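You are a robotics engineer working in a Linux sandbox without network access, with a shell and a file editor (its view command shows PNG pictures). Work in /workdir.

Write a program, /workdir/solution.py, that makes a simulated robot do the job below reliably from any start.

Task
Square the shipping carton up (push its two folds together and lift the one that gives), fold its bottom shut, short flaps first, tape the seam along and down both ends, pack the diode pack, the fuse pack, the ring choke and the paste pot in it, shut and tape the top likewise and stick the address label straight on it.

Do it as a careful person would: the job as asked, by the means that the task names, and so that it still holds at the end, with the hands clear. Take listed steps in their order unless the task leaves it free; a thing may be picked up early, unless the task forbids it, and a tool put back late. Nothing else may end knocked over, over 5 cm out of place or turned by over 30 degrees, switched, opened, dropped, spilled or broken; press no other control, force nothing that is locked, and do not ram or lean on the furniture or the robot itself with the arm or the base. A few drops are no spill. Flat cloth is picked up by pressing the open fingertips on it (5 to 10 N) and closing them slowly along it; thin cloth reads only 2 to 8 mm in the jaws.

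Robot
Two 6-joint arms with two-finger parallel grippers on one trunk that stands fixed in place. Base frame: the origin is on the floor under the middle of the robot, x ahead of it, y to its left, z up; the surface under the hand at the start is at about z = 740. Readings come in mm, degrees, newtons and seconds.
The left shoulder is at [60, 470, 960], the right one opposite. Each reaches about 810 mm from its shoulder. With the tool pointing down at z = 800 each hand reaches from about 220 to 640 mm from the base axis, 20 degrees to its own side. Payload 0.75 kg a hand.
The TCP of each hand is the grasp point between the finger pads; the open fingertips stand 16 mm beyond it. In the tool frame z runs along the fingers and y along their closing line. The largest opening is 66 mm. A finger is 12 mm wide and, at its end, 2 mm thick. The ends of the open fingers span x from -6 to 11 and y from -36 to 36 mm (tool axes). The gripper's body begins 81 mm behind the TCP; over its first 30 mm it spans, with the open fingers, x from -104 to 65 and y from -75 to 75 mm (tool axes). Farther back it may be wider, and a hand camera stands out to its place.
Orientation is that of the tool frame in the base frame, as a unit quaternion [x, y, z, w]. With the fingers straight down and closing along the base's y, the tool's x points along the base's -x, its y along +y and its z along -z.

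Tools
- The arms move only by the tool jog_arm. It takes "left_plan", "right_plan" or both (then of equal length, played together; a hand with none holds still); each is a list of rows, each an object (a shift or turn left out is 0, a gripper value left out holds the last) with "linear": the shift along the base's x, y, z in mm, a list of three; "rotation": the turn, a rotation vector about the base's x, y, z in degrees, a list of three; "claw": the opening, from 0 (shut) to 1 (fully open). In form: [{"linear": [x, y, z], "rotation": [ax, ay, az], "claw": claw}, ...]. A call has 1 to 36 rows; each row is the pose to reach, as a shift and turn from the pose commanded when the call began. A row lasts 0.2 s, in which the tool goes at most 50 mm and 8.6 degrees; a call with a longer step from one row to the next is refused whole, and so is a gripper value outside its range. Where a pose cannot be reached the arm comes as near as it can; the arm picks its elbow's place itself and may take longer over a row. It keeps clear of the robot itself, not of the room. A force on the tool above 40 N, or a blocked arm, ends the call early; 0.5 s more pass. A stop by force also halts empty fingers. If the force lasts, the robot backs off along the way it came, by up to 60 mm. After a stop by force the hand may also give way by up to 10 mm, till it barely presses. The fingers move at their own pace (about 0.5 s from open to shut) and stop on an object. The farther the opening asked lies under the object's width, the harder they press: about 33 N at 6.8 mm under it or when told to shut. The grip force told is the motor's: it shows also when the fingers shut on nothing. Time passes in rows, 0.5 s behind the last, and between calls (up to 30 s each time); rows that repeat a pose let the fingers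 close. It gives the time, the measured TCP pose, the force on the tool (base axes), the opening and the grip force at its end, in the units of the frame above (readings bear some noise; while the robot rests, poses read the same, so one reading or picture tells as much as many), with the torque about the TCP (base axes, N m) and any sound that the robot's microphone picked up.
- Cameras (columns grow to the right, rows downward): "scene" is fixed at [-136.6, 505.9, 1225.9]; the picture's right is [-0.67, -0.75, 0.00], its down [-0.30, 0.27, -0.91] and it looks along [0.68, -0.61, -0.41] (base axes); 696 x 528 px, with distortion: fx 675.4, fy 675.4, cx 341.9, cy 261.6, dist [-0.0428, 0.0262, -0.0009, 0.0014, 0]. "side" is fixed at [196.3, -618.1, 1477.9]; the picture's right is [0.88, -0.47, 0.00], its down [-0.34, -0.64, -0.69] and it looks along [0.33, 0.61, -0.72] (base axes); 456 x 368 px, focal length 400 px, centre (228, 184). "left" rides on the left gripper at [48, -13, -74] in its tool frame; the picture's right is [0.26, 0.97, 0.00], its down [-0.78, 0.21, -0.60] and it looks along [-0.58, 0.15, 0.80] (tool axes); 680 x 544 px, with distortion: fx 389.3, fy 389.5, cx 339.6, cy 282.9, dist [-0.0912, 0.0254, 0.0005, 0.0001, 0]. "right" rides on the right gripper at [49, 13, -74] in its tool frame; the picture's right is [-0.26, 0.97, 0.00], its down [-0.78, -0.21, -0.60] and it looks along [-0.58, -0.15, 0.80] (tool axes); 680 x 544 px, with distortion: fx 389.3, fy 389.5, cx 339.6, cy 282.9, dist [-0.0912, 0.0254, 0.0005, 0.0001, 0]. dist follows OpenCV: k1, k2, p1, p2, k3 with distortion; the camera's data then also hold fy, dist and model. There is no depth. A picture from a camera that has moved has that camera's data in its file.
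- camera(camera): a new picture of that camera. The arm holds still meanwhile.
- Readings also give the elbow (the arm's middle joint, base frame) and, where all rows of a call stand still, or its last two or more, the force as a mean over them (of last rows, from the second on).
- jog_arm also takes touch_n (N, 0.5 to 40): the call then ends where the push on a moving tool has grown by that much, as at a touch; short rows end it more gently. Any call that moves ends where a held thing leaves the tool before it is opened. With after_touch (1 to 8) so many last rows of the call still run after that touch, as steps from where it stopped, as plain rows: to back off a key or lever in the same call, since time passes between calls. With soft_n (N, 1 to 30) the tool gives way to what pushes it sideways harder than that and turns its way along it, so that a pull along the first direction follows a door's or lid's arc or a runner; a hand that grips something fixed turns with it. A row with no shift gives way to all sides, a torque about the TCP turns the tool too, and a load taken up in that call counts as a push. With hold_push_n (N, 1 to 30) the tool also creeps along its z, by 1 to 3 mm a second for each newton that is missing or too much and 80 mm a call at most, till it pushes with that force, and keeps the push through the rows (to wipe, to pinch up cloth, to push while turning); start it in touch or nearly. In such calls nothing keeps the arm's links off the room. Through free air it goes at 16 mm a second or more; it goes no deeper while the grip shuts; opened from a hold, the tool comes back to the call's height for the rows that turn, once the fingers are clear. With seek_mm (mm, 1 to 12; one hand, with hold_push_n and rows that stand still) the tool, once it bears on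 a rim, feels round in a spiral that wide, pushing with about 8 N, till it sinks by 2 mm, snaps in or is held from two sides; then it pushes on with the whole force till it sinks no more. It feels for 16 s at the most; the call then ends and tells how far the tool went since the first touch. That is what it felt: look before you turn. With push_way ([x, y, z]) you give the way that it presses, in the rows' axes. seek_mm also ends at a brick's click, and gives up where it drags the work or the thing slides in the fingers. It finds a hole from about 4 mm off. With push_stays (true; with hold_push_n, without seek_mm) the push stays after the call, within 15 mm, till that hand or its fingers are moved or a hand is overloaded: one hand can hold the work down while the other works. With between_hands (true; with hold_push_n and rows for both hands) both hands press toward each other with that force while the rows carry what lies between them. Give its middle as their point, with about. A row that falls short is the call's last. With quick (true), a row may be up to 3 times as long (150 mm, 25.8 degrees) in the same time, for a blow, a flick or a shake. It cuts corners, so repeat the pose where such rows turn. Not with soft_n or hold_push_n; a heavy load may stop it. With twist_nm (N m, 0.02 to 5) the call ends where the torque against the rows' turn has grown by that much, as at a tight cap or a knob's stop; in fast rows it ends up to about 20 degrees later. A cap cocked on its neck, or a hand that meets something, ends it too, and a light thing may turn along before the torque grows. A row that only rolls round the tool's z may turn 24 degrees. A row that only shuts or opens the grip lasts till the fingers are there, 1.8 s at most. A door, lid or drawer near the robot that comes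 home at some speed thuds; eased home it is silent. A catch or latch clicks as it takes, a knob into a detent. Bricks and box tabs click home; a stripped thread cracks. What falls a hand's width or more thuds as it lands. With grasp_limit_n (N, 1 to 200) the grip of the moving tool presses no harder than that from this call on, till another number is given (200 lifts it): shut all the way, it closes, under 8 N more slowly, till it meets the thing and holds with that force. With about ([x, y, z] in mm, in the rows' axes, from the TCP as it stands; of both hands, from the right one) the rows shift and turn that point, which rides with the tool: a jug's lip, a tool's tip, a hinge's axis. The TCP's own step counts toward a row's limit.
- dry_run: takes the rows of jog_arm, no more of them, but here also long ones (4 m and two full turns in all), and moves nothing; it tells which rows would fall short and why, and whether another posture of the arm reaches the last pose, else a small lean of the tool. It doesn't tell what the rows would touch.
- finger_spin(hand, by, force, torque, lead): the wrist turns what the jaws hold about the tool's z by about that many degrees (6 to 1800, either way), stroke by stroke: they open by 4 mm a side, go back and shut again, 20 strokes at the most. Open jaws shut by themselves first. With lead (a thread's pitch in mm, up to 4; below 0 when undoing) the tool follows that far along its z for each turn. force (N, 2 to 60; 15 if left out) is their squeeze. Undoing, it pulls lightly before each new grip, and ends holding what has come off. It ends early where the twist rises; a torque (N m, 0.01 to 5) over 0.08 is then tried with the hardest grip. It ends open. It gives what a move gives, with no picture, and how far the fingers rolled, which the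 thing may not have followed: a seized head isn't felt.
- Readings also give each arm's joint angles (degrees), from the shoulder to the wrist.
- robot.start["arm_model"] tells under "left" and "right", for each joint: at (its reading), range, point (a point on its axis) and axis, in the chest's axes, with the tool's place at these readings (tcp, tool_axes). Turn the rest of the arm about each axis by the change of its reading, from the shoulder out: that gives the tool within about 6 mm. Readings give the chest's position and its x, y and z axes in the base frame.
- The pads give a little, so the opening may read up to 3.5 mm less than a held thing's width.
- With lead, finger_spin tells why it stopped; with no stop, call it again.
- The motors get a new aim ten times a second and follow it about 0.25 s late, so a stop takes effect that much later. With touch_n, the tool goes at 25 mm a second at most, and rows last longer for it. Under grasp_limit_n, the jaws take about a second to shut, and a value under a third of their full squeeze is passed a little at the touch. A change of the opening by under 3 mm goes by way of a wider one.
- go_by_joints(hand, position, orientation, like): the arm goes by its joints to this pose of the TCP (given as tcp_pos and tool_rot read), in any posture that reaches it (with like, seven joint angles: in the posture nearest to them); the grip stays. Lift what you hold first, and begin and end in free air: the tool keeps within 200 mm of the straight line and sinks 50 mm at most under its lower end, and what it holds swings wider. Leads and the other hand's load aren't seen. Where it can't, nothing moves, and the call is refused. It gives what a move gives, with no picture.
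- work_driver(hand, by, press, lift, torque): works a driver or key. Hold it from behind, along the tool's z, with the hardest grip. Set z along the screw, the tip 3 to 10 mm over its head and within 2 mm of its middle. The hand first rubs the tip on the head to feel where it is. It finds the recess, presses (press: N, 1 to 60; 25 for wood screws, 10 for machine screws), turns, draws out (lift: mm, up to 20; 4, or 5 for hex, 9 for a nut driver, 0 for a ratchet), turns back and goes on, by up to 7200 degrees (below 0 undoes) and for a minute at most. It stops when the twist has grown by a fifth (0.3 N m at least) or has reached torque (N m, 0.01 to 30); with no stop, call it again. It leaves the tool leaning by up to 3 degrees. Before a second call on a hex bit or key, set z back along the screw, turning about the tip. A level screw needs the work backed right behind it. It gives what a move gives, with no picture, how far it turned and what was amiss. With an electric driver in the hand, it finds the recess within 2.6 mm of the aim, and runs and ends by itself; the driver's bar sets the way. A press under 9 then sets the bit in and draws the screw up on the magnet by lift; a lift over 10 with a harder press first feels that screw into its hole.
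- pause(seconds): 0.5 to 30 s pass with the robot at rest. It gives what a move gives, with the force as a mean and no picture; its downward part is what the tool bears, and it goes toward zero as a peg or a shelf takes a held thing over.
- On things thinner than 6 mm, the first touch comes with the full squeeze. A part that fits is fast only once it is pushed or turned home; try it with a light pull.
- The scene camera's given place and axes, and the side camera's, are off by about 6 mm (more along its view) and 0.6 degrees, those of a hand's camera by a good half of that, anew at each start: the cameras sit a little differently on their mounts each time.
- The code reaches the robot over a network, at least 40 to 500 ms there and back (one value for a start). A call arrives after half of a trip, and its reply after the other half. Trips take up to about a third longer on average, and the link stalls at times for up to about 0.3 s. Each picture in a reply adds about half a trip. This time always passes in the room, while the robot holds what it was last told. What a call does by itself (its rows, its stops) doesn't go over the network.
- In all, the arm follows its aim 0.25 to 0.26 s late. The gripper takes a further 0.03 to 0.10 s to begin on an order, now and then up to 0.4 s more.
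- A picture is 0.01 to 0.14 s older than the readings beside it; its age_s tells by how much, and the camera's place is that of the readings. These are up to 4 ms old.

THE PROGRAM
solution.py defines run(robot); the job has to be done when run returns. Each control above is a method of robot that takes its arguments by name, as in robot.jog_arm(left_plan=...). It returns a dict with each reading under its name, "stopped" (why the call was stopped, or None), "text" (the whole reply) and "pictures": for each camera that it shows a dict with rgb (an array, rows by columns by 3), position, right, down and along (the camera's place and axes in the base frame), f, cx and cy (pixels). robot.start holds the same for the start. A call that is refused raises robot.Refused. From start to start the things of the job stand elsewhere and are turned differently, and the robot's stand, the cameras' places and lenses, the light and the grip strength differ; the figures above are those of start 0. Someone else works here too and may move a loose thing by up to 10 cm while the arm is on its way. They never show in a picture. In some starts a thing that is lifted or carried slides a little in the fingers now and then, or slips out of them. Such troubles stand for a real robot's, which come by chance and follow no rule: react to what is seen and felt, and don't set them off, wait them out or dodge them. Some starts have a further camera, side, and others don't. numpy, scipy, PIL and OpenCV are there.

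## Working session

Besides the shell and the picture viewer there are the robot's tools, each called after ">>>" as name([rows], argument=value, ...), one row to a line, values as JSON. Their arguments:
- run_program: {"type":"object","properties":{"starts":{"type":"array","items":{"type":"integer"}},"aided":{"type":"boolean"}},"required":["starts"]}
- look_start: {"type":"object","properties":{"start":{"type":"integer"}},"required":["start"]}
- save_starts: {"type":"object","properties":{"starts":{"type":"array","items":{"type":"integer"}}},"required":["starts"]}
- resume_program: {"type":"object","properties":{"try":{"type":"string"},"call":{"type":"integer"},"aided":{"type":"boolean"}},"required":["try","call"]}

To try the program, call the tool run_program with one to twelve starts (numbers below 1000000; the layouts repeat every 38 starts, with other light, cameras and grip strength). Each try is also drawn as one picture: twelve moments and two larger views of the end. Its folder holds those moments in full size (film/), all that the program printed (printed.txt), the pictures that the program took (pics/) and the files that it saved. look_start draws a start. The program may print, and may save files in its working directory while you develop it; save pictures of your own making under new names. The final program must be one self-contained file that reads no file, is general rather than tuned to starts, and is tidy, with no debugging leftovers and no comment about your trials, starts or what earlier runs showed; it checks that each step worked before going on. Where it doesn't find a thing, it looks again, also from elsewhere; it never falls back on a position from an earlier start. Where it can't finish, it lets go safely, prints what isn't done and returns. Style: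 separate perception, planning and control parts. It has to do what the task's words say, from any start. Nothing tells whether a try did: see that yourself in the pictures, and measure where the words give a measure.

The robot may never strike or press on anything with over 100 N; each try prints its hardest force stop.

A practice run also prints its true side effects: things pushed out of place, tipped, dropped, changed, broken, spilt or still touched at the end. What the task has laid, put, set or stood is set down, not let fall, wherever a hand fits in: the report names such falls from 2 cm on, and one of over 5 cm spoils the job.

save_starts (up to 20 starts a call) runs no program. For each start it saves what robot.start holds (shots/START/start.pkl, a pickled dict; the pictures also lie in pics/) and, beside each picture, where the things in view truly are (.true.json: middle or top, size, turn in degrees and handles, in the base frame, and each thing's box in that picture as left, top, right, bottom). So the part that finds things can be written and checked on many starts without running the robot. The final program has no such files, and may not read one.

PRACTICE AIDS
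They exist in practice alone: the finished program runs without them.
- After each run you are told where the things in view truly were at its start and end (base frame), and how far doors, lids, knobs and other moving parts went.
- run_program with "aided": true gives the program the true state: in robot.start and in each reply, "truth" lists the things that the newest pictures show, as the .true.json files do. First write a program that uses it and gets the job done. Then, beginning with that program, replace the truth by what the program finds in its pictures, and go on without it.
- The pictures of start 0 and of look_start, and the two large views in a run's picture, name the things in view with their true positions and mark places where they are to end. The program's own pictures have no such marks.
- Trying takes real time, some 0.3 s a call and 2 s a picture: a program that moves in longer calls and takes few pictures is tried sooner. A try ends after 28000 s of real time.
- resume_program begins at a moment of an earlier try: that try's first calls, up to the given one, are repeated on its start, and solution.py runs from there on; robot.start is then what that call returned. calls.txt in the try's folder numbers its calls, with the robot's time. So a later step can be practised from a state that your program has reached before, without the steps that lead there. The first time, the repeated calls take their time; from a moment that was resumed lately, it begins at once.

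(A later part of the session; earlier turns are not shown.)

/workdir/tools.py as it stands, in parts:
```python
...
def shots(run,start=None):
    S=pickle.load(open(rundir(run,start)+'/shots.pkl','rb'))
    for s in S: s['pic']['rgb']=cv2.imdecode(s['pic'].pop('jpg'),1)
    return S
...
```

```bash
cd /workdir; sed -n 361,710p prog/f_job.py; cat dev.py fake.py off.py build.py tools.py
```

```text
        """Two quarter turns, end over end."""
        scene = self.scene
        for _ in range(3):
            if scene.carton.frame[2, 2] < -0.5:
                scene.carton = Carton(scene.carton.frame @ pose(rot_y(180)), up=UPRIGHT, down=SHUT)
                self.taped = False
            if scene.carton.up == UPRIGHT:
                return
            self.carry(plan_tumble(scene, scene.carton))
            self.eyes.see_carton()
        raise Trouble('the carton did not turn over')

    # ---- Folding

    def fold_short_flaps(self):
        rig, scene = self.rig, self.scene
        carton = self.bring(short_flap_scores, grid((380, 430, 480), (-60, -120, -180), (-90, -70, -110)))
        plan = plan_short_flaps(scene, carton)
        self.approach(plan.poses(0, 20), dict.fromkeys(HANDS, 0))
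        rig.move(step=6, **plan.poses(0, 0))
        for first, last, force in ((0, 30, 2), (30, 60, 3), (60, 90, 4), (90, 120, 4), (120, 142.5, 4)):
            rig.move(pushes={hand: -force * carton.flap(SHORT_FLAP[hand], last)[:3, 0] for hand in HANDS},
                     **plan.ways([(angle, 0) for angle in np.arange(first + 7.5, last + 1, 7.5)]))
        rig.wait(12)
        rig.move(pushes=dict.fromkeys(HANDS, NO_PUSH), **plan.ways([(angle, 0) for angle in np.arange(135, 59, -7.5)]))
        scene.carton = replace(carton, up=(73, 73, 0, 0))
        self.leave(*HANDS, back=60)
        self.eyes.see_carton(flaps=(0, 1))
        if min(scene.carton.up[:2]) < 50:
            raise Trouble('a short flap sprang back')
        scene.carton = replace(scene.carton, up=(73, 73, 0, 0))

    def fold_long_flap(self, hand, tool, forces, bracing):
        """Folds the hand's long flap flat, while the other hand bears down with the force bracing."""
        rig, carton, first = self.rig, self.scene.carton, 0
        rig.move(step=6, **{hand: tool(0)})
        for last, force in forces:
            normal = carton.flap(LONG_FLAP[hand], last)[:3, 0]
            rig.move(pushes={hand: -force * normal, OTHER[hand]: force * normal * (1, 1, 0) - bracing * Z},
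                     **{hand: [tool(angle) for angle in np.arange(first + 7.5, last + 1, 7.5)], OTHER[hand]: rig[OTHER[hand]].goal})
            first = last
        rig.stay(3, pushes={hand: -14 * Z})
        if lowest(rig[hand].tool) > carton.top + 12:
            raise Trouble('a long flap does not go down')

    def fold_long_flaps(self):
        rig, scene = self.rig, self.scene
        if min(scene.carton.up[2:]) < 32:
            carton = self.bring(long_flap_scores, grid((370, 420, 470), (-70, -120, -170), (0, -20, 20)))
            first = plan_first_long_flap(scene, carton)
            spread, fold = first.tools['right'], first.tools['left']
            rig.travel('right', spread(0, 0, 130), 46)
            self.approach({'left': fold(0, 20, 0)}, {'left': 0})
            rig.move(step=12, hold=1, right=spread(0, 0, 47))
            rig.settle('right')
            rig.stay(3, gaps={'right': 53})
            rig.move(step=3, pushes={'right': -7 * Z}, right=spread(0, 0, 37))
            rig.move(step=3, gaps={'right': 48}, pushes={'right': -4 * Z}, right=spread(0, 0, 22))
            self.fold_long_flap('left', lambda angle: fold(angle, 0, 0), ((30, 3), (60, 4), (97.5, 8)), 3)
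            scene.carton = replace(carton, up=(90, 90, 90, 0))
            rig.stay(3, gaps={'right': 30}, pushes={'right': NO_PUSH})
            rig.move(right=spread(0, 0, 140))
            second = plan_second_long_flap(scene, carton, rig['left'].goal).tools['right']
            self.approach({'right': second(0, 20)}, {'right': 0}, check=False)
            self.fold_long_flap('right', lambda angle: second(angle, 0), ((15, 2), (30, 3), (60, 4), (97.5, 8)), 14)
            rig.wait(12)
            back = np.arange(90, 40, -7.5)
            rig.move(pushes=dict.fromkeys(HANDS, NO_PUSH), left=[fold(angle, 0, 0) for angle in back], right=[second(angle, 0) for angle in back])
            scene.carton = replace(carton, up=(88, 88, 52, 52))
            self.leave(*HANDS, back=60)
            self.eyes.see_carton(flaps=(2, 3))
        if min(scene.carton.up[2:]) < 32:
            raise Trouble('a long flap sprang back')

    # ---- Taping

    def fetch_gun(self):
        """Raises the gun, stands it on its roller to take its handle deeper into the jaws, and lifts it."""
        rig, scene, arm = self.rig, self.scene, self.rig['right']
        scene.gun, _ = self.eyes.find('gun', scene.gun, ('right',), swing=180 if self.gun_home is not None else 40, distance=330, wanted=1)
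        plan = plan_raising(scene, scene.gun)
        if plan.score < 0:
            raise Trouble('the gun cannot be raised where it lies')
        raised = plan.tools['right']
        rig.travel('right', backed(raised(0, 0, SHALLOW_GRIP), 80), 48, hold=2)
        if self.wary:
            self.eyes.confirm('right', 'gun', scene.gun)
        rig.move(step=15, hold=1, right=raised(0, 0, SHALLOW_GRIP))
        rig.settle('right')
        self.gun_home = scene.gun if self.gun_home is None else self.gun_home
        self.close('right', 'gun', SHALLOW_GRIP)
        for shares, force in ((np.arange(1, 7) / 16, 2), (np.arange(7, 17) / 16, 3)):
            rig.move(pushes={'right': force * Z}, right=[raised(share, 0, SHALLOW_GRIP) for share in shares])
        rig.move(hold=2, pushes={'right': Z}, right=raised(1, BALANCED, SHALLOW_GRIP))
        rig.stay(3, gaps={'right': 29}, pushes={'right': NO_PUSH})
        rig.settle('right')
        rig.move(step=5, hold=2, right=raised(1, BALANCED, DEEP_GRIP))
        self.close('right', 'gun', DEEP_GRIP)
        hanging = shifted(raised(1, 5, DEEP_GRIP), 45 * Z)
        rig.move(step=12, pushes={'right': gun_wrench(hanging, 0 * Z)}, right=hanging)
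        self.check_hold(arm)

    def return_gun(self):
        rig, scene, arm = self.rig, self.scene, self.rig['right']
        raised, grip = plan_raising(scene, self.gun_home).tools['right'], arm.held[1]
        over = shifted(raised(1, 0, grip), 45 * Z)
        if arm.goal[2, 3] > over[2, 3] - 20:
            rig.move(right=gun_way(scene, arm.goal, over, arm.load))
        last = 0.075 * (grip[2, 3] < SHALLOW_GRIP[2, 3])
        upright = min(1, np.degrees(np.arcsin(-(arm.goal @ inverse(grip))[2, 0].clip(-1, 0))) / 88)
        for shares, force in ((np.linspace(upright, upright * 0.4, 10), 4), (np.linspace(upright * 0.4, last, 7), 1.5)):
            rig.move(step=15, pushes={'right': force * Z}, right=[raised(share, 0, grip) for share in shares])
        rig.stay(4, gaps={'right': 46}, pushes={'right': NO_PUSH})
        arm.release()
        scene.gun = self.gun_home
        self.leave('right', back=80)
        scene.gun, _ = self.eyes.find('gun', scene.gun, ('right',), distance=330, wanted=1)
        distance, angle = apart(scene.gun, self.gun_home)
        if distance > 35 or angle > 20:
            raise Trouble('the gun is not back in its place')
        self.gun_home = None

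    def press_top(self, bracing):
        """The left hand comes down on the long flaps and keeps them shut."""
        rig, carton = self.rig, self.scene.carton
        spot = plan_pressing(self.scene, carton, plan_taping(self.scene, carton), bracing).tools['left']()
        rig.travel('left', shifted(spot, (30 if bracing else 70) * Z), 0 if bracing else FULL_GAP, hold=1)
        if not bracing:
            if self.wary:
                self.eyes.confirm_carton('left')
            rig.settle('left')
        rig.move(step=6, hold=3, pushes={'left': (-15 if bracing else -22) * Z}, left=spot)
        if lowest(rig['left'].tool) > carton.top + 7:
            raise Trouble('the long flaps do not lie flat')

    def roll_tape(self):
        rig, scene, arm = self.rig, self.scene, self.rig['right']
        carton = scene.carton
        gun, ahead = plan_taping(scene, carton).tools['right'], seam_frame(carton)[:3, 0]

        def roll(force, *stations, step=5, hold=0):
            rig.move(step, 3, hold, pushes={'right': gun_wrench(gun(*stations[-1]), force)}, right=[gun(*station) for station in stations])
            self.check_hold(arm)

        rig.move(right=gun_way(scene, arm.goal, gun(-140, -35, 0, 110), arm.load))
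        roll(0 * Z, (-135, -35, 0), step=20, hold=1)
        rig.settle('right')
        rig.heard = ''
        for force in (4, 6, 7, 8, 9):
            roll(force * ahead, (-116, -35, 0), hold=2)
            if 'rip' in rig.heard and force >= 6:
                break
        roll(force * ahead, (-116, 6, 0), step=4)
        if 'rip' not in rig.heard:
            raise Trouble('the tape does not take')
        roll(0 * Z, (-112, 26, 0), step=3)
        roll(0 * Z, (-92, 24, 0), step=3)
        roll(-8 * Z, (-92, 13, 0), step=3, hold=1)
        roll(-8 * Z, (-5, 13, 0), step=6)
        rig.move(step=10, pushes={'left': NO_PUSH}, left=[rig['left'].goal] + [shifted(rig['left'].goal, 50 * Z + 10 * ahead)])
        self.press_top(bracing=True)
        roll(-6 * Z, (50, 13, 0.5))
        roll(-5 * Z, (100, 13, 1))
        roll(0 * Z, (115, 18, 1), (129, 9, 1), (129, -14, 1), step=4)
        roll(-7 * ahead, (116, -14, 1), step=3, hold=2)
        roll(-7 * ahead, (116, -44, 1), step=3)
        roll(-2 * ahead, (116, -44, 0.3))
        roll(0 * Z, (150, -30, 0.3), (170, 60, 0.1), step=15)

    def tape(self):
        rig, scene = self.rig, self.scene
        if not self.taped:
            self.fold_long_flaps()
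            self.bring(taping_scores, grid((370, 420), (-70, -120, -170), (0,)))
            self.press_top(bracing=False)
            scene.carton = replace(scene.carton, up=SHUT)
            self.eyes.see_carton(('right',))
            self.fetch_gun()
            self.roll_tape()
            self.taped = True
            self.leave('left', back=60)
        elif self.gun_home is not None:
            self.fetch_gun()
        if rig['right'].held:
            self.return_gun()
        views = self.eyes.see_carton(flaps=(2, 3))
        if min(scene.carton.up[2:]) < 75 or share_of(views, tape_colour, apply(seam_frame(scene.carton), np.outer(np.linspace(-90, 90, 40), X))) < 0.7:
            self.taped = False
            raise Trouble('the seam is not taped shut')
        scene.carton = replace(scene.carton, up=SHUT)

    # ---- Packing

    def close(self, hand, name, grip):
        """Shuts the jaws on a thing, which from then on rides with the hand."""
        arm = self.rig[hand]
        self.rig.stay(5, gaps={hand: 0})
        arm.hold(name, grip)
        if not holds(arm):
            arm.release()
            self.rig.stay(3, gaps={hand: FULL_GAP})
            raise Trouble(f'the fingers missed the {name}')
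        self.scene.take(name)

    @staticmethod
    def check_hold(arm):
        if not holds(arm):
            raise Trouble(f'the {arm.held[0]} slipped from the fingers')

    def find_good(self, hand, name):
        """Looks for the good where it was, on the tray or on the bench."""
        scene = self.scene
        frame, _ = self.eyes.find(name, scene.goods[name], (hand,), 125, distance=240, wanted=1)
        if abs(scene.floor_at(frame[:3, 3]) - frame[2, 3]) > 2:
            frame[2, 3] = scene.floor_at(frame[:3, 3])
            frame, _ = self.eyes.find(name, frame, (hand,), 30, distance=240, wanted=1)
        scene.goods[name] = frame

    def take(self, hand, name, grips):
        rig, scene = self.rig, self.scene
        plan, grip = plan_taking(scene, hand, name, scene.goods[name], grips)
        if plan.score < 0:
            raise Trouble(f'the {name} is out of reach')
        tool = plan.tools[hand]
        rig.travel(hand, backed(tool(0), 55), taking_gap(name), hold=2)
        if self.wary:
            self.eyes.confirm(hand, name, scene.goods[name])
        rig.settle(hand)
        rig.move(step=10, hold=1, **{hand: tool(0)})
        rig.settle(hand)
        self.close(hand, name, grip)
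        rig.move(step=12, **{hand: tool(50)})
        self.check_hold(rig[hand])

    def set_aside(self, hand):
        """Sets the held thing down where both hands can reach it."""
        rig, scene, arm = self.rig, self.scene, self.rig[hand]
        name, grip = arm.held
        plan = plan_handover(scene, name, [(0, grip)], hand)
        if plan.score < 0:
            raise Trouble(f'there is no room to set the {name} down')
        tool = plan.tools[hand]
        rig.travel(hand, tool(50))
        rig.move(step=8, hold=2, **{hand: tool(-2)})
        self.check_hold(arm)
        rig.stay(4, gaps={hand: taking_gap(name)})
        arm.release()
        scene.lose(name, tool(0) @ inverse(grip))
        self.leave(hand, back=55)

    def pack(self, name):
        rig, scene, arm = self.rig, self.scene, self.rig['right']
        if not arm.held and not rig['left'].held:
            self.bring(functools.partial(packing_scores, names=list(scene.goods)), grid((400, 460, 520), (-220, -280, -340), (0, -45, -90)))
        placing = plan_placing(scene, scene.carton, name)
        grips = [(0, placing.tools['right'].args[0][0])]
        if not arm.held:
            if not rig['left'].held and plan_taking(scene, 'right', name, scene.goods[name], grips)[0].score < 0:
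                self.rest('right')
                self.find_good('left', name)
                self.take('left', name, handover_grips(scene, name))
            if rig['left'].held:
                self.set_aside('left')
            self.rest('left')
            self.find_good('right', name)
            self.take('right', name, grips)
        placing = plan_placing(scene, scene.carton, name, arm.held[1])
        if placing.score < -14:
            raise Trouble('the hand does not pass between the flaps')
        tool = placing.tools['right']
        rig.travel('right', tool(170), hold=2)
        if self.wary:
            self.eyes.confirm_carton('right')
        rig.move(step=15, hold=1, right=tool(70))
        rig.settle('right')
        self.check_hold(arm)
        rig.move(step=10, hold=2, right=tool(0))
        rig.stay(4, gaps={'right': GOODS[name][1] + 7})
        arm.release()
        rig.move(step=12, right=tool(170))
        views = self.eyes.see_carton(('right',))

    # ---- Labelling

    def peel_label(self):
        rig, scene = self.rig, self.scene
        self.find_feeder(scene.label, 120)
        plan = plan_peeling(scene)
        if plan.score < 0:
            raise Trouble('the label is out of reach')
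        tool = plan.tools['left']
        rig.travel('left', tool(45), 26, hold=2)
        if self.wary:
            self.eyes.confirm('left', 'label', scene.label)
        rig.move(step=6, hold=1, left=tool(0))
        rig.settle('left')
        self.close('left', 'label', inverse(scene.label) @ tool(0))
        rig.move(step=10, left=[shifted(tool(0), 20 * Z - 5 * scene.feeder[:3, 0]), shifted(tool(0), 80 * Z), shifted(tool(0), 170 * Z)])

    def stick_label(self):
        rig, scene = self.rig, self.scene
        if not self.label_laid:
            if not rig['left'].held:
                self.bring(labelling_scores, grid((380, 430, 480), (-70, -130, -190), (0, -25, -50)))
                self.rest('right')
                self.peel_label()
            plan = plan_laying(scene, scene.carton)
            lay, dab = (lambda *station: plan.tools['left'](station, None)), (lambda *spot: plan.tools['right'](None, spot))
            rig.travel('right', dab(70, -70, 60), 0, hold=1)
            rig.move(left=[shifted(lay(-40, 110, 40), 50 * Z), lay(-20, 110, 40)])
            if self.wary:
                self.eyes.confirm_carton('right')
            rig.settle('left')
            rig.move(step=5, hold=2, left=[lay(*station) for station in ((-12, 76, 40), (-22, 58, 38), (-34, 35, 36), (-41, 15, 35), (-42, 7, 35))])
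            rig.move(step=10, right=[dab(40, 0, 30), dab(40, 0, 1)])
            rig.stay(4, pushes={'right': -8 * Z})
            rig.stay(4, gaps={'left': 10})
            rig['left'].release()
            self.label_laid = True
            rig.move(step=4, left=lay(-75, 14, 35))
            rig.move(left=lay(-110, 70, 35))
            for last, spot in itertools.pairwise(((40, 0), (0, 0), (-44, 0), (-44, 25), (-44, -25), (0, -25), (44, -25), (44, 25), (0, 25))):
                rig.move(step=12, pushes={'right': NO_PUSH}, right=dab(*last, 14))
                rig.move(step=12, right=[dab(*spot, 14), dab(*spot, 2)])
                rig.move(hold=2, pushes={'right': -6 * Z}, right=dab(*spot, 0))
            rig.move(step=12, pushes={'right': NO_PUSH}, right=dab(*spot, 60))
        views = self.eyes.see_carton()
        found, quality = locate(views, 'label', label_place(scene.carton), 60, 40)
        if quality < GOOD_FIT or abs(wrap(yaw_of(found) - yaw_of(scene.carton.frame), 180)) > 10:
            raise Trouble('the label does not sit straight on the carton')
        self.rest(*HANDS)


def run(robot):
    job = Job(robot)
    stages = job.stages()
    for index, (name, stage) in enumerate(stages):
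        try:
            job.attempt(stage)
        except Trouble:
            print('Not done:', ', '.join(name for name, _ in stages[index:]))
            with contextlib.suppress(Trouble, robot.Refused):
                job.give_up()
            return
    print('The carton is packed, taped and labelled.')
import sys, pickle, glob, time, traceback, os
np.set_printoptions(precision=1, suppress=True, linewidth=200)
class Spy:
    """counts calls, keeps pictures and truth"""
    def __init__(s, robot): s.r=robot; s.start=robot.start; s.Refused=robot.Refused; s.n=0; s.truth={}; s.last=robot.start; s.note(robot.start)
    def note(s, rep):
        s.fresh={t['name'].replace('shipping carton','c'):t for t in rep.get('truth') or []}; s.truth.update(s.fresh); s.last=rep
    def __getattr__(s, name):
        def call(**kw):
            rep=getattr(s.r,name)(**kw); s.n+=1; s.note(rep)
            extra=[l for l in rep['text'].split('\n') if not l.startswith(('stops so far','t:','left_','right_','chest','left joints','right joints'))]
            if extra and name!='camera': print(s.n,'!!',extra)
            return rep
        return call
SHOTS=[]; SPY=None; STAGE=['']
_picture=Rig.picture
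def picture(self, camera):
    v=_picture(self,camera)
    if SPY is not None:
        p=dict(SPY.last['pictures'][camera]); p['jpg']=cv2.imencode('.png',p.pop('rgb'))[1]
        SHOTS.append(dict(n=SPY.n,stage=STAGE[0],cam=camera,pic=p,frame=v.frame,arms=v.arms,readings=v.readings,truth=dict(SPY.truth),fresh=list(SPY.fresh)))
    return v
Rig.picture=picture
def plain(x):
    if isinstance(x,(Arm,Rig,Scene,Job,Carton)): return ('@',type(x).__name__,{k:plain(v) for k,v in vars(x).items() if k not in('robot',) and not(k=='scene' and isinstance(x,Rig))})
    if isinstance(x,dict): return {k:plain(v) for k,v in x.items()}
    return x
def rich(x):
    if isinstance(x,tuple) and len(x)==3 and isinstance(x[0],str) and x[0]=='@':
        o=object.__new__(globals()[x[1]]); vars(o).update({k:rich(v) for k,v in x[2].items()}); return o
    if isinstance(x,dict): return {k:rich(v) for k,v in x.items()}
    return x
def tr():
    T=SPY.fresh if SPY else {}
    c=T.get('c')
    return ' '.join(f"{''.join(w[0] for w in k.split()[1:])}={t['now']:.0f}" for k,t in sorted(T.items()) if 'now' in t and abs(t['now'])>1.4 and (k not in('c back wall','c right wall') or 'c left wall' not in T))+(f" c{np.array(c['centre'],int)}y{c['yaw']:.0f}t{c['tilt']}" if c else '')
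def dbg(tag, *hands):
    g=JOB.rig
    print(SPY.n if SPY else '',tag,*[f'| {h[0]} e{(g[h].tool-g[h].goal)[:3,3].round().astype(int)} F{g[h].force.round().astype(int)} gap{g[h].gap:.0f}' for h in hands],tr())
if os.path.exists('/workdir/patch.py'): exec(open('/workdir/patch.py').read())
def run(robot):
    global SPY, JOB
    sys.stdout=open('out.txt','w',buffering=1); SPY=Spy(robot); JOB=job=Job(SPY); first=0; states={}; t0=time.time()
    if 'resume' in SETTINGS:
        r,first=SETTINGS['resume']; states=pickle.load(open(glob.glob(f'/workdir/runs/{r:03d}_*/states.pkl')[0],'rb'))
        SPY.n,state,SPY.truth=states[first]; vars(job).update(vars(rich(state))); job.rig.robot=SPY; job.rig.scene=job.scene; job.rig.take(robot.start)
    try:
        for k,(name,stage) in list(enumerate(job.stages()))[first:SETTINGS.get('until',99)]:
            states[k]=pickle.loads(pickle.dumps((SPY.n,plain(job),SPY.truth))); STAGE[0]=k; print(f'== stage {k} {name} call {SPY.n} real {time.time()-t0:.0f}s')
            job.attempt(stage) if hasattr(job,'attempt') and not SETTINGS.get('once') else stage()
            states[k+1]=pickle.loads(pickle.dumps((SPY.n,plain(job),SPY.truth))); dbg('done')
    except Exception: print(SPY.n,traceback.format_exc(limit=-4))
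    print(f'== end call {SPY.n} real {time.time()-t0:.0f}s cpu {time.process_time():.0f}')
    pickle.dump(states,open('states.pkl','wb')); pickle.dump(SHOTS,open('shots.pkl','wb'))
"""Offline stand-in for the robot: the arms simply go where they are told."""
import sys,pickle
G={};exec(compile(open('/workdir/solution.py').read(),'/workdir/solution.py','exec'),G);globals().update(G)
class Fake:
    class Refused(Exception): pass
    def __init__(s,n): s.start=pickle.load(open(f'/workdir/shots/{n}/start.pkl','rb'))
COUNT=dict(calls=0,rows=0,pics=0)
def play(self,rows,gaps=None,pushes=None):
    n=max(map(len,rows.values()));COUNT['calls']+=(n+35)//36;COUNT['rows']+=n
    for h,w in rows.items():
        a=self[h];w=np.array(w);m=joint_margin(w).min()
        if m<0 and VERBOSE: print('   margin',h,round(m),w[joint_margin(w).argmin()].round())
        a.target=w[-1];a.readings=w[-1]-a.offsets
        if gaps and h in gaps: a.opening=a.gap=gaps[h]
def picture(self,c): COUNT['pics']+=1
Rig.play=play;Rig.picture=picture;Rig.wait=lambda s,t:None;VERBOSE=True
if __name__=='__main__':
    for n in map(int,sys.argv[1:]):
        G['JOB']=job=Job(Fake(n))
        for name,stage in job.stages(): stage()
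        print(n,COUNT)
"""offline helpers for perception"""
import sys,time;sys.path.insert(0,'/workdir/prog')
from c_perception import *
from tools import *
np.set_printoptions(precision=1,suppress=True,linewidth=200)
def views(run,start=None,cal=None):
    out=[]
    for s in shots(run,start):
        if s['cam'] not in HANDS: continue
        v=View(s['cam'],s['pic'],s['readings'],s['frame'],s['arms']);v.truth=s['truth'];v.fresh=s['fresh'];v.n=s['n'];v.stage=s['stage'];v.tagged=s.get('tag')
        if cal: v.frame=forward(v.hand,v.readings+cal[v.hand][0])@cal[v.hand][1]
        out.append(v)
    return out
def balanced(V):
    T={h:table_tint([v for v in V if v.hand==h]) for h in HANDS if any(v.hand==h for v in V)}
    for v in V: v.balance(T[v.hand])
    return V
def overlay(v,parts,im=None,col=(255,0,255)):
    im=v.rgb.copy() if im is None else im;w,m=cover(v,parts);e=m>cv2.erode(m,np.ones((3,3),np.uint8));im[w][e]=col;return im
def votes(v,colour): return np.dstack([((colour(v)*v.seen+1)*127).astype(np.uint8)]*3)
"""build.py [final] | [key=value ...]: writes solution.py; the dev form loads dev.py with those settings."""
import glob,re,sys
parts=[re.sub(r'^(from [a-z]_\w+ import \*\n)+\s*','',open(p).read()) for p in sorted(glob.glob('/workdir/prog/[a-z]_*.py'))]
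code='\n\n'.join(parts)
open('/workdir/tmp/whole.py','w').write(code)
if sys.argv[1:]!=['final']:
    code+=f"\n\nSETTINGS = dict({', '.join(sys.argv[1:])})\n"+open('/workdir/dev.py').read()
open('/workdir/solution.py','w').write(code)
import numpy as np, cv2, pickle, json, glob
from PIL import Image
def mont(ims, cols, path, scale=1.0):
    ims=[np.array(Image.open(i).convert('RGB')) if isinstance(i,str) else i for i in ims]
    ims=[cv2.resize(i,None,fx=scale,fy=scale,interpolation=cv2.INTER_AREA if scale<1 else cv2.INTER_CUBIC) if scale!=1 else i for i in ims]
    h=max(i.shape[0] for i in ims); w=max(i.shape[1] for i in ims)
    rows=(len(ims)+cols-1)//cols
    o=np.zeros((rows*h,cols*w,3),np.uint8)
    for k,i in enumerate(ims):
        r,c=divmod(k,cols); o[r*h:r*h+i.shape[0],c*w:c*w+i.shape[1]]=i
    Image.fromarray(o).save(path)
def crop(p,box,s):
    i=np.array(Image.open(p).convert('RGB')) if isinstance(p,str) else p
    return cv2.resize(i[box[1]:box[3],box[0]:box[2]],None,fx=s,fy=s,interpolation=cv2.INTER_CUBIC)
def pics(run,cam=None):
    L=pickle.load(open(glob.glob(f'/workdir/runs/{run:03d}_*/log.pkl')[0],'rb'))
    return [e for e in L if e['kind']=='pic' and (cam is None or e['cam']==cam)]
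def rundir(run,start=None): return sorted(glob.glob(f'/workdir/runs/{run:03d}_start{"*" if start is None else start}'))[0]
def shots(run,start=None):
    S=pickle.load(open(rundir(run,start)+'/shots.pkl','rb'))
    for s in S: s['pic']['rgb']=cv2.imdecode(s['pic'].pop('jpg'),1)
    return S
def tag(im,t):
    im=im.copy();cv2.putText(im,str(t),(6,26),0,.9,(255,255,0),2);return im
```

```bash
cd /workdir; cat tmp/p.py | head -60; python - <<'E'
import pickle
L=pickle.load(open('tmp/layouts.pkl','rb'))
for k,v in L[0].items(): print(k,v)
from tools import *
S=shots(50,15)
for k,v in S[-1]['truth'].items(): print(k,{a:b for a,b in v.items() if a not in('name','box')})
E
```

```text
import sys;sys.path.insert(0,'/workdir')
from off import *
C=pickle.load(open('tmp/cal50.pkl','rb'))
for n,z in zip((3,9,15,16,27,34),(737.2,742,740.3,741.5,740.2,740.7)):
    V=balanced(views(50,n,C[n][0]));T=V[-1].truth;t=time.time()
    g,q=locate(V[19:21],'gun',flat_pose(625,-540,z+29,0),180,40)
    m,q2=locate(V[18:20],'flat carton',flat_pose(460,-160,z,-90),180)
    E=find_edge(V[15:21],z)
    print(n,'gun',apply(g,(-142.6,47.5,0))-T['red tape gun']['centre'],round(yaw_of(g)-T['red tape gun']['yaw'],1),round(q,2),'carton',flat_carton(m).footing()[:3,3]-T['c']['centre'],round(yaw_of(giving_way(V[18:20],m))-T['c']['yaw'],1),round(yaw_of(giving_way(V[18:20],m@flat_pose(0,0,0,180)))-T['c']['yaw'],1),round(q2,2),'edge',E[:2,3],round(yaw_of(E),1),round(time.time()-t,1))
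shipping carton {'name': 'shipping carton', 'centre': [476.0, -103.0, 742.0], 'size': [200.0, 91.0, 4.0], 'yaw': -80.0, 'tilt': 0, 'foot_top_z': [740.0, 743.0], 'box': [105, 147, 122, 185]}
diode pack {'name': 'diode pack', 'centre': [593.0, 246.0, 759.0], 'size': [80.0, 45.0, 28.0], 'yaw': -83.0, 'tilt': 0, 'foot_top_z': [745.0, 773.0], 'box': [296, 308, 362, 350]}
shipping carton inside {'name': 'shipping carton inside', 'top': [437.0, -110.0, 813.0], 'size': [188.0, 128.0], 'yaw': -80.0}
fuse pack {'name': 'fuse pack', 'centre': [604.0, 150.0, 760.0], 'size': [60.0, 40.0, 30.0], 'yaw': -83.0, 'tilt': 0, 'foot_top_z': [745.0, 775.0], 'box': [224, 305, 277, 346]}
ring choke {'name': 'ring choke', 'centre': [517.0, 240.0, 756.0], 'size': [46.0, 46.0, 22.0], 'yaw': -83.0, 'tilt': 0, 'foot_top_z': [745.0, 767.0], 'box': [318, 260, 356, 299]}
paste pot {'name': 'paste pot', 'centre': [528.0, 146.0, 760.0], 'size': [46.0, 46.0, 30.0], 'yaw': -83.0, 'tilt': 0, 'foot_top_z': [745.0, 775.0], 'box': [233, 254, 275, 300]}
address label {'name': 'address label', 'centre': [344.0, 214.0, 815.0], 'size': [76.0, 114.0, 0.0], 'yaw': -93.0, 'tilt': 0, 'foot_top_z': [814.0, 816.0], 'box': [294, 55, 427, 217]}
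label feeder {'name': 'label feeder', 'centre': [370.0, 213.0, 777.0], 'size': [120.0, 118.0, 75.0], 'yaw': -93.0, 'tilt': 0, 'foot_top_z': [740.0, 815.0], 'box': [265, 80, 433, 246]}
shipping carton left bottom flap {'name': 'shipping carton left bottom flap', 'centre': [395.0, -87.0, 748.0], 'handles': [[372.0, -113.0, 749.0]], 'moves': 'turns', 'axis': [0.17, -0.99, 0.03], 'pivot': [430.0, -81.0, 748.0], 'now': 0.0, 'shut_open': [90.0, 0.0], 'box': [-21, 68, 110, 158]}
shipping carton front bottom flap {'name': 'shipping carton front bottom flap', 'centre': [396.0, -117.0, 742.0], 'handles': [[364.0, -90.0, 742.0]], 'moves': 'turns', 'axis': [-0.17, 0.99, 0.0], 'pivot': [431.0, -111.0, 742.0], 'now': 0.0, 'shut_open': [90.0, 0.0], 'box': [-20, 63, 111, 153]}
shipping carton left wall {'name': 'shipping carton left wall', 'centre': [471.0, -74.0, 748.0], 'moves': 'turns', 'axis': [-0.99, -0.17, 0.0], 'pivot': [483.0, -143.0, 749.0], 'now': 2.0, 'shut_open': [90.0, 0.0], 'box': [-22, 149, 121, 202]}
shipping carton back bottom flap {'name': 'shipping carton back bottom flap', 'centre': [419.0, -255.0, 751.0], 'handles': [[398.0, -291.0, 751.0]], 'moves': 'turns', 'axis': [0.17, -0.99, 0.0], 'pivot': [454.0, -249.0, 751.0], 'now': 0.0, 'shut_open': [90.0, 0.0]}
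goods tray {'name': 'goods tray', 'centre': [560.0, 200.0, 746.0], 'size': [210.0, 170.0, 12.0], 'yaw': -83.0, 'tilt': 0, 'foot_top_z': [740.0, 752.0], 'box': [206, 230, 392, 352]}
shipping carton left top flap {'name': 'shipping carton left top flap', 'centre': [548.0, -61.0, 748.0], 'handles': [[574.0, -56.0, 748.0]], 'moves': 'turns', 'axis': [-0.17, 0.99, -0.03], 'pivot': [512.0, -67.0, 748.0], 'now': 0.0, 'shut_open': [90.0, 0.0]}
shipping carton right bottom flap {'name': 'shipping carton right bottom flap', 'centre': [428.0, -284.0, 744.0], 'handles': [[397.0, -266.0, 743.0]], 'moves': 'turns', 'axis': [-0.17, 0.99, -0.03], 'pivot': [463.0, -278.0, 744.0], 'now': -0.0, 'shut_open': [90.0, 0.0]}
shipping carton back wall {'name': 'shipping carton back wall', 'centre': [499.0, -241.0, 751.0], 'moves': 'turns', 'axis': [-0.99, -0.17, 0.0], 'pivot': [516.0, -340.0, 749.0], 'now': 178.0, 'shut_open': [90.0, 0.0], 'box': [-22, 180, -10, 204]}
diode pack {'centre': [632.0, 81.0, 759.0], 'size': [80.0, 45.0, 28.0], 'yaw': -160.0, 'tilt': 0, 'foot_top_z': [745.0, 773.0]}
c inside {'top': [373.0, -203.0, 813.0], 'size': [188.0, 128.0], 'yaw': -96.0}
fuse pack {'centre': [541.0, 48.0, 760.0], 'size': [60.0, 40.0, 30.0], 'yaw': -160.0, 'tilt': 0, 'foot_top_z': [745.0, 775.0]}
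ring choke {'centre': [610.0, 154.0, 756.0], 'size': [46.0, 46.0, 22.0], 'yaw': -160.0, 'tilt': 0, 'foot_top_z': [745.0, 767.0]}
paste pot {'centre': [520.0, 122.0, 760.0], 'size': [46.0, 46.0, 30.0], 'yaw': -160.0, 'tilt': 0, 'foot_top_z': [745.0, 775.0]}
address label {'centre': [331.0, -1.0, 815.0], 'size': [76.0, 114.0, 0.0], 'yaw': -107.0, 'tilt': 0, 'foot_top_z': [814.0, 816.0]}
c left wall {'centre': [415.0, -177.0, 748.0], 'moves': 'turns', 'axis': [-0.99, 0.1, 0.0], 'pivot': [408.0, -247.0, 749.0], 'now': 2.0, 'shut_open': [90.0, 0.0]}
c back wall {'centre': [397.0, -346.0, 751.0], 'moves': 'turns', 'axis': [-0.99, 0.1, 0.0], 'pivot': [387.0, -445.0, 749.0], 'now': 178.0, 'shut_open': [90.0, 0.0]}
c left top flap {'centre': [492.0, -185.0, 748.0], 'handles': [[519.0, -188.0, 748.0]], 'moves': 'turns', 'axis': [0.1, 0.99, -0.03], 'pivot': [457.0, -181.0, 748.0], 'now': 0.0, 'shut_open': [90.0, 0.0]}
c left bottom flap {'centre': [338.0, -169.0, 748.0], 'handles': [[309.0, -188.0, 749.0]], 'moves': 'turns', 'axis': [-0.1, -0.99, 0.03], 'pivot': [374.0, -173.0, 748.0], 'now': 0.0, 'shut_open': [90.0, 0.0]}
c front top flap {'centre': [493.0, -215.0, 742.0], 'handles': [[520.0, -218.0, 742.0]], 'moves': 'turns', 'axis': [-0.1, -0.99, 0.0], 'pivot': [457.0, -212.0, 742.0], 'now': 0.0, 'shut_open': [90.0, 0.0]}
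c front bottom flap {'centre': [331.0, -198.0, 742.0], 'handles': [[307.0, -163.0, 742.0]], 'moves': 'turns', 'axis': [0.1, 0.99, 0.0], 'pivot': [367.0, -202.0, 742.0], 'now': 0.0, 'shut_open': [90.0, 0.0]}
c back top flap {'centre': [478.0, -354.0, 751.0], 'handles': [[505.0, -357.0, 751.0]], 'moves': 'turns', 'axis': [0.1, 0.99, 0.0], 'pivot': [443.0, -351.0, 751.0], 'now': 0.0, 'shut_open': [90.0, 0.0]}
c back bottom flap {'centre': [316.0, -338.0, 751.0], 'handles': [[286.0, -367.0, 751.0]], 'moves': 'turns', 'axis': [-0.1, -0.99, 0.0], 'pivot': [352.0, -341.0, 751.0], 'now': 0.0, 'shut_open': [90.0, 0.0]}
c right wall {'centre': [394.0, -376.0, 744.0], 'moves': 'turns', 'axis': [-0.99, 0.1, 0.0], 'pivot': [402.0, -306.0, 743.0], 'now': 2.0, 'shut_open': [90.0, 0.0]}
c right top flap {'centre': [471.0, -384.0, 744.0], 'handles': [[498.0, -387.0, 744.0]], 'moves': 'turns', 'axis': [-0.1, -0.99, 0.03], 'pivot': [436.0, -380.0, 744.0], 'now': -0.0, 'shut_open': [90.0, 0.0]}
c right bottom flap {'centre': [317.0, -368.0, 744.0], 'handles': [[292.0, -343.0, 743.0]], 'moves': 'turns', 'axis': [0.1, 0.99, -0.03], 'pivot': [353.0, -372.0, 744.0], 'now': -0.0, 'shut_open': [90.0, 0.0]}
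red tape gun {'centre': [449.0, -523.0, 769.0], 'size': [307.0, 125.0, 58.0], 'yaw': 9.0, 'tilt': 0, 'foot_top_z': [740.0, 798.0], 'handles': [[360.0, -555.0, 769.0]]}
goods tray {'centre': [580.0, 103.0, 746.0], 'size': [210.0, 170.0, 12.0], 'yaw': -160.0, 'tilt': 0, 'foot_top_z': [740.0, 752.0]}
label feeder {'centre': [356.0, -9.0, 777.0], 'size': [120.0, 118.0, 75.0], 'yaw': -107.0, 'tilt': 0, 'foot_top_z': [740.0, 815.0]}
c {'centre': [412.0, -207.0, 742.0], 'size': [200.0, 91.0, 4.0], 'yaw': -96.0, 'tilt': 0, 'foot_top_z': [740.0, 743.0]}
carton leaflet {'centre': [730.0, -260.0, 873.0], 'size': [420.0, 193.0, 265.0], 'yaw': -90.0, 'tilt': 0, 'foot_top_z': [740.0, 1005.0]}
green banana plug {'centre': [772.0, 36.0, 751.0], 'size': [13.0, 13.0, 56.0], 'yaw': -90.0, 'tilt': 90, 'foot_top_z': [745.0, 758.0]}
black banana plug {'centre': [772.0, 72.0, 751.0], 'size': [13.0, 13.0, 56.0], 'yaw': -90.0, 'tilt': 90, 'foot_top_z': [745.0, 758.0]}
```

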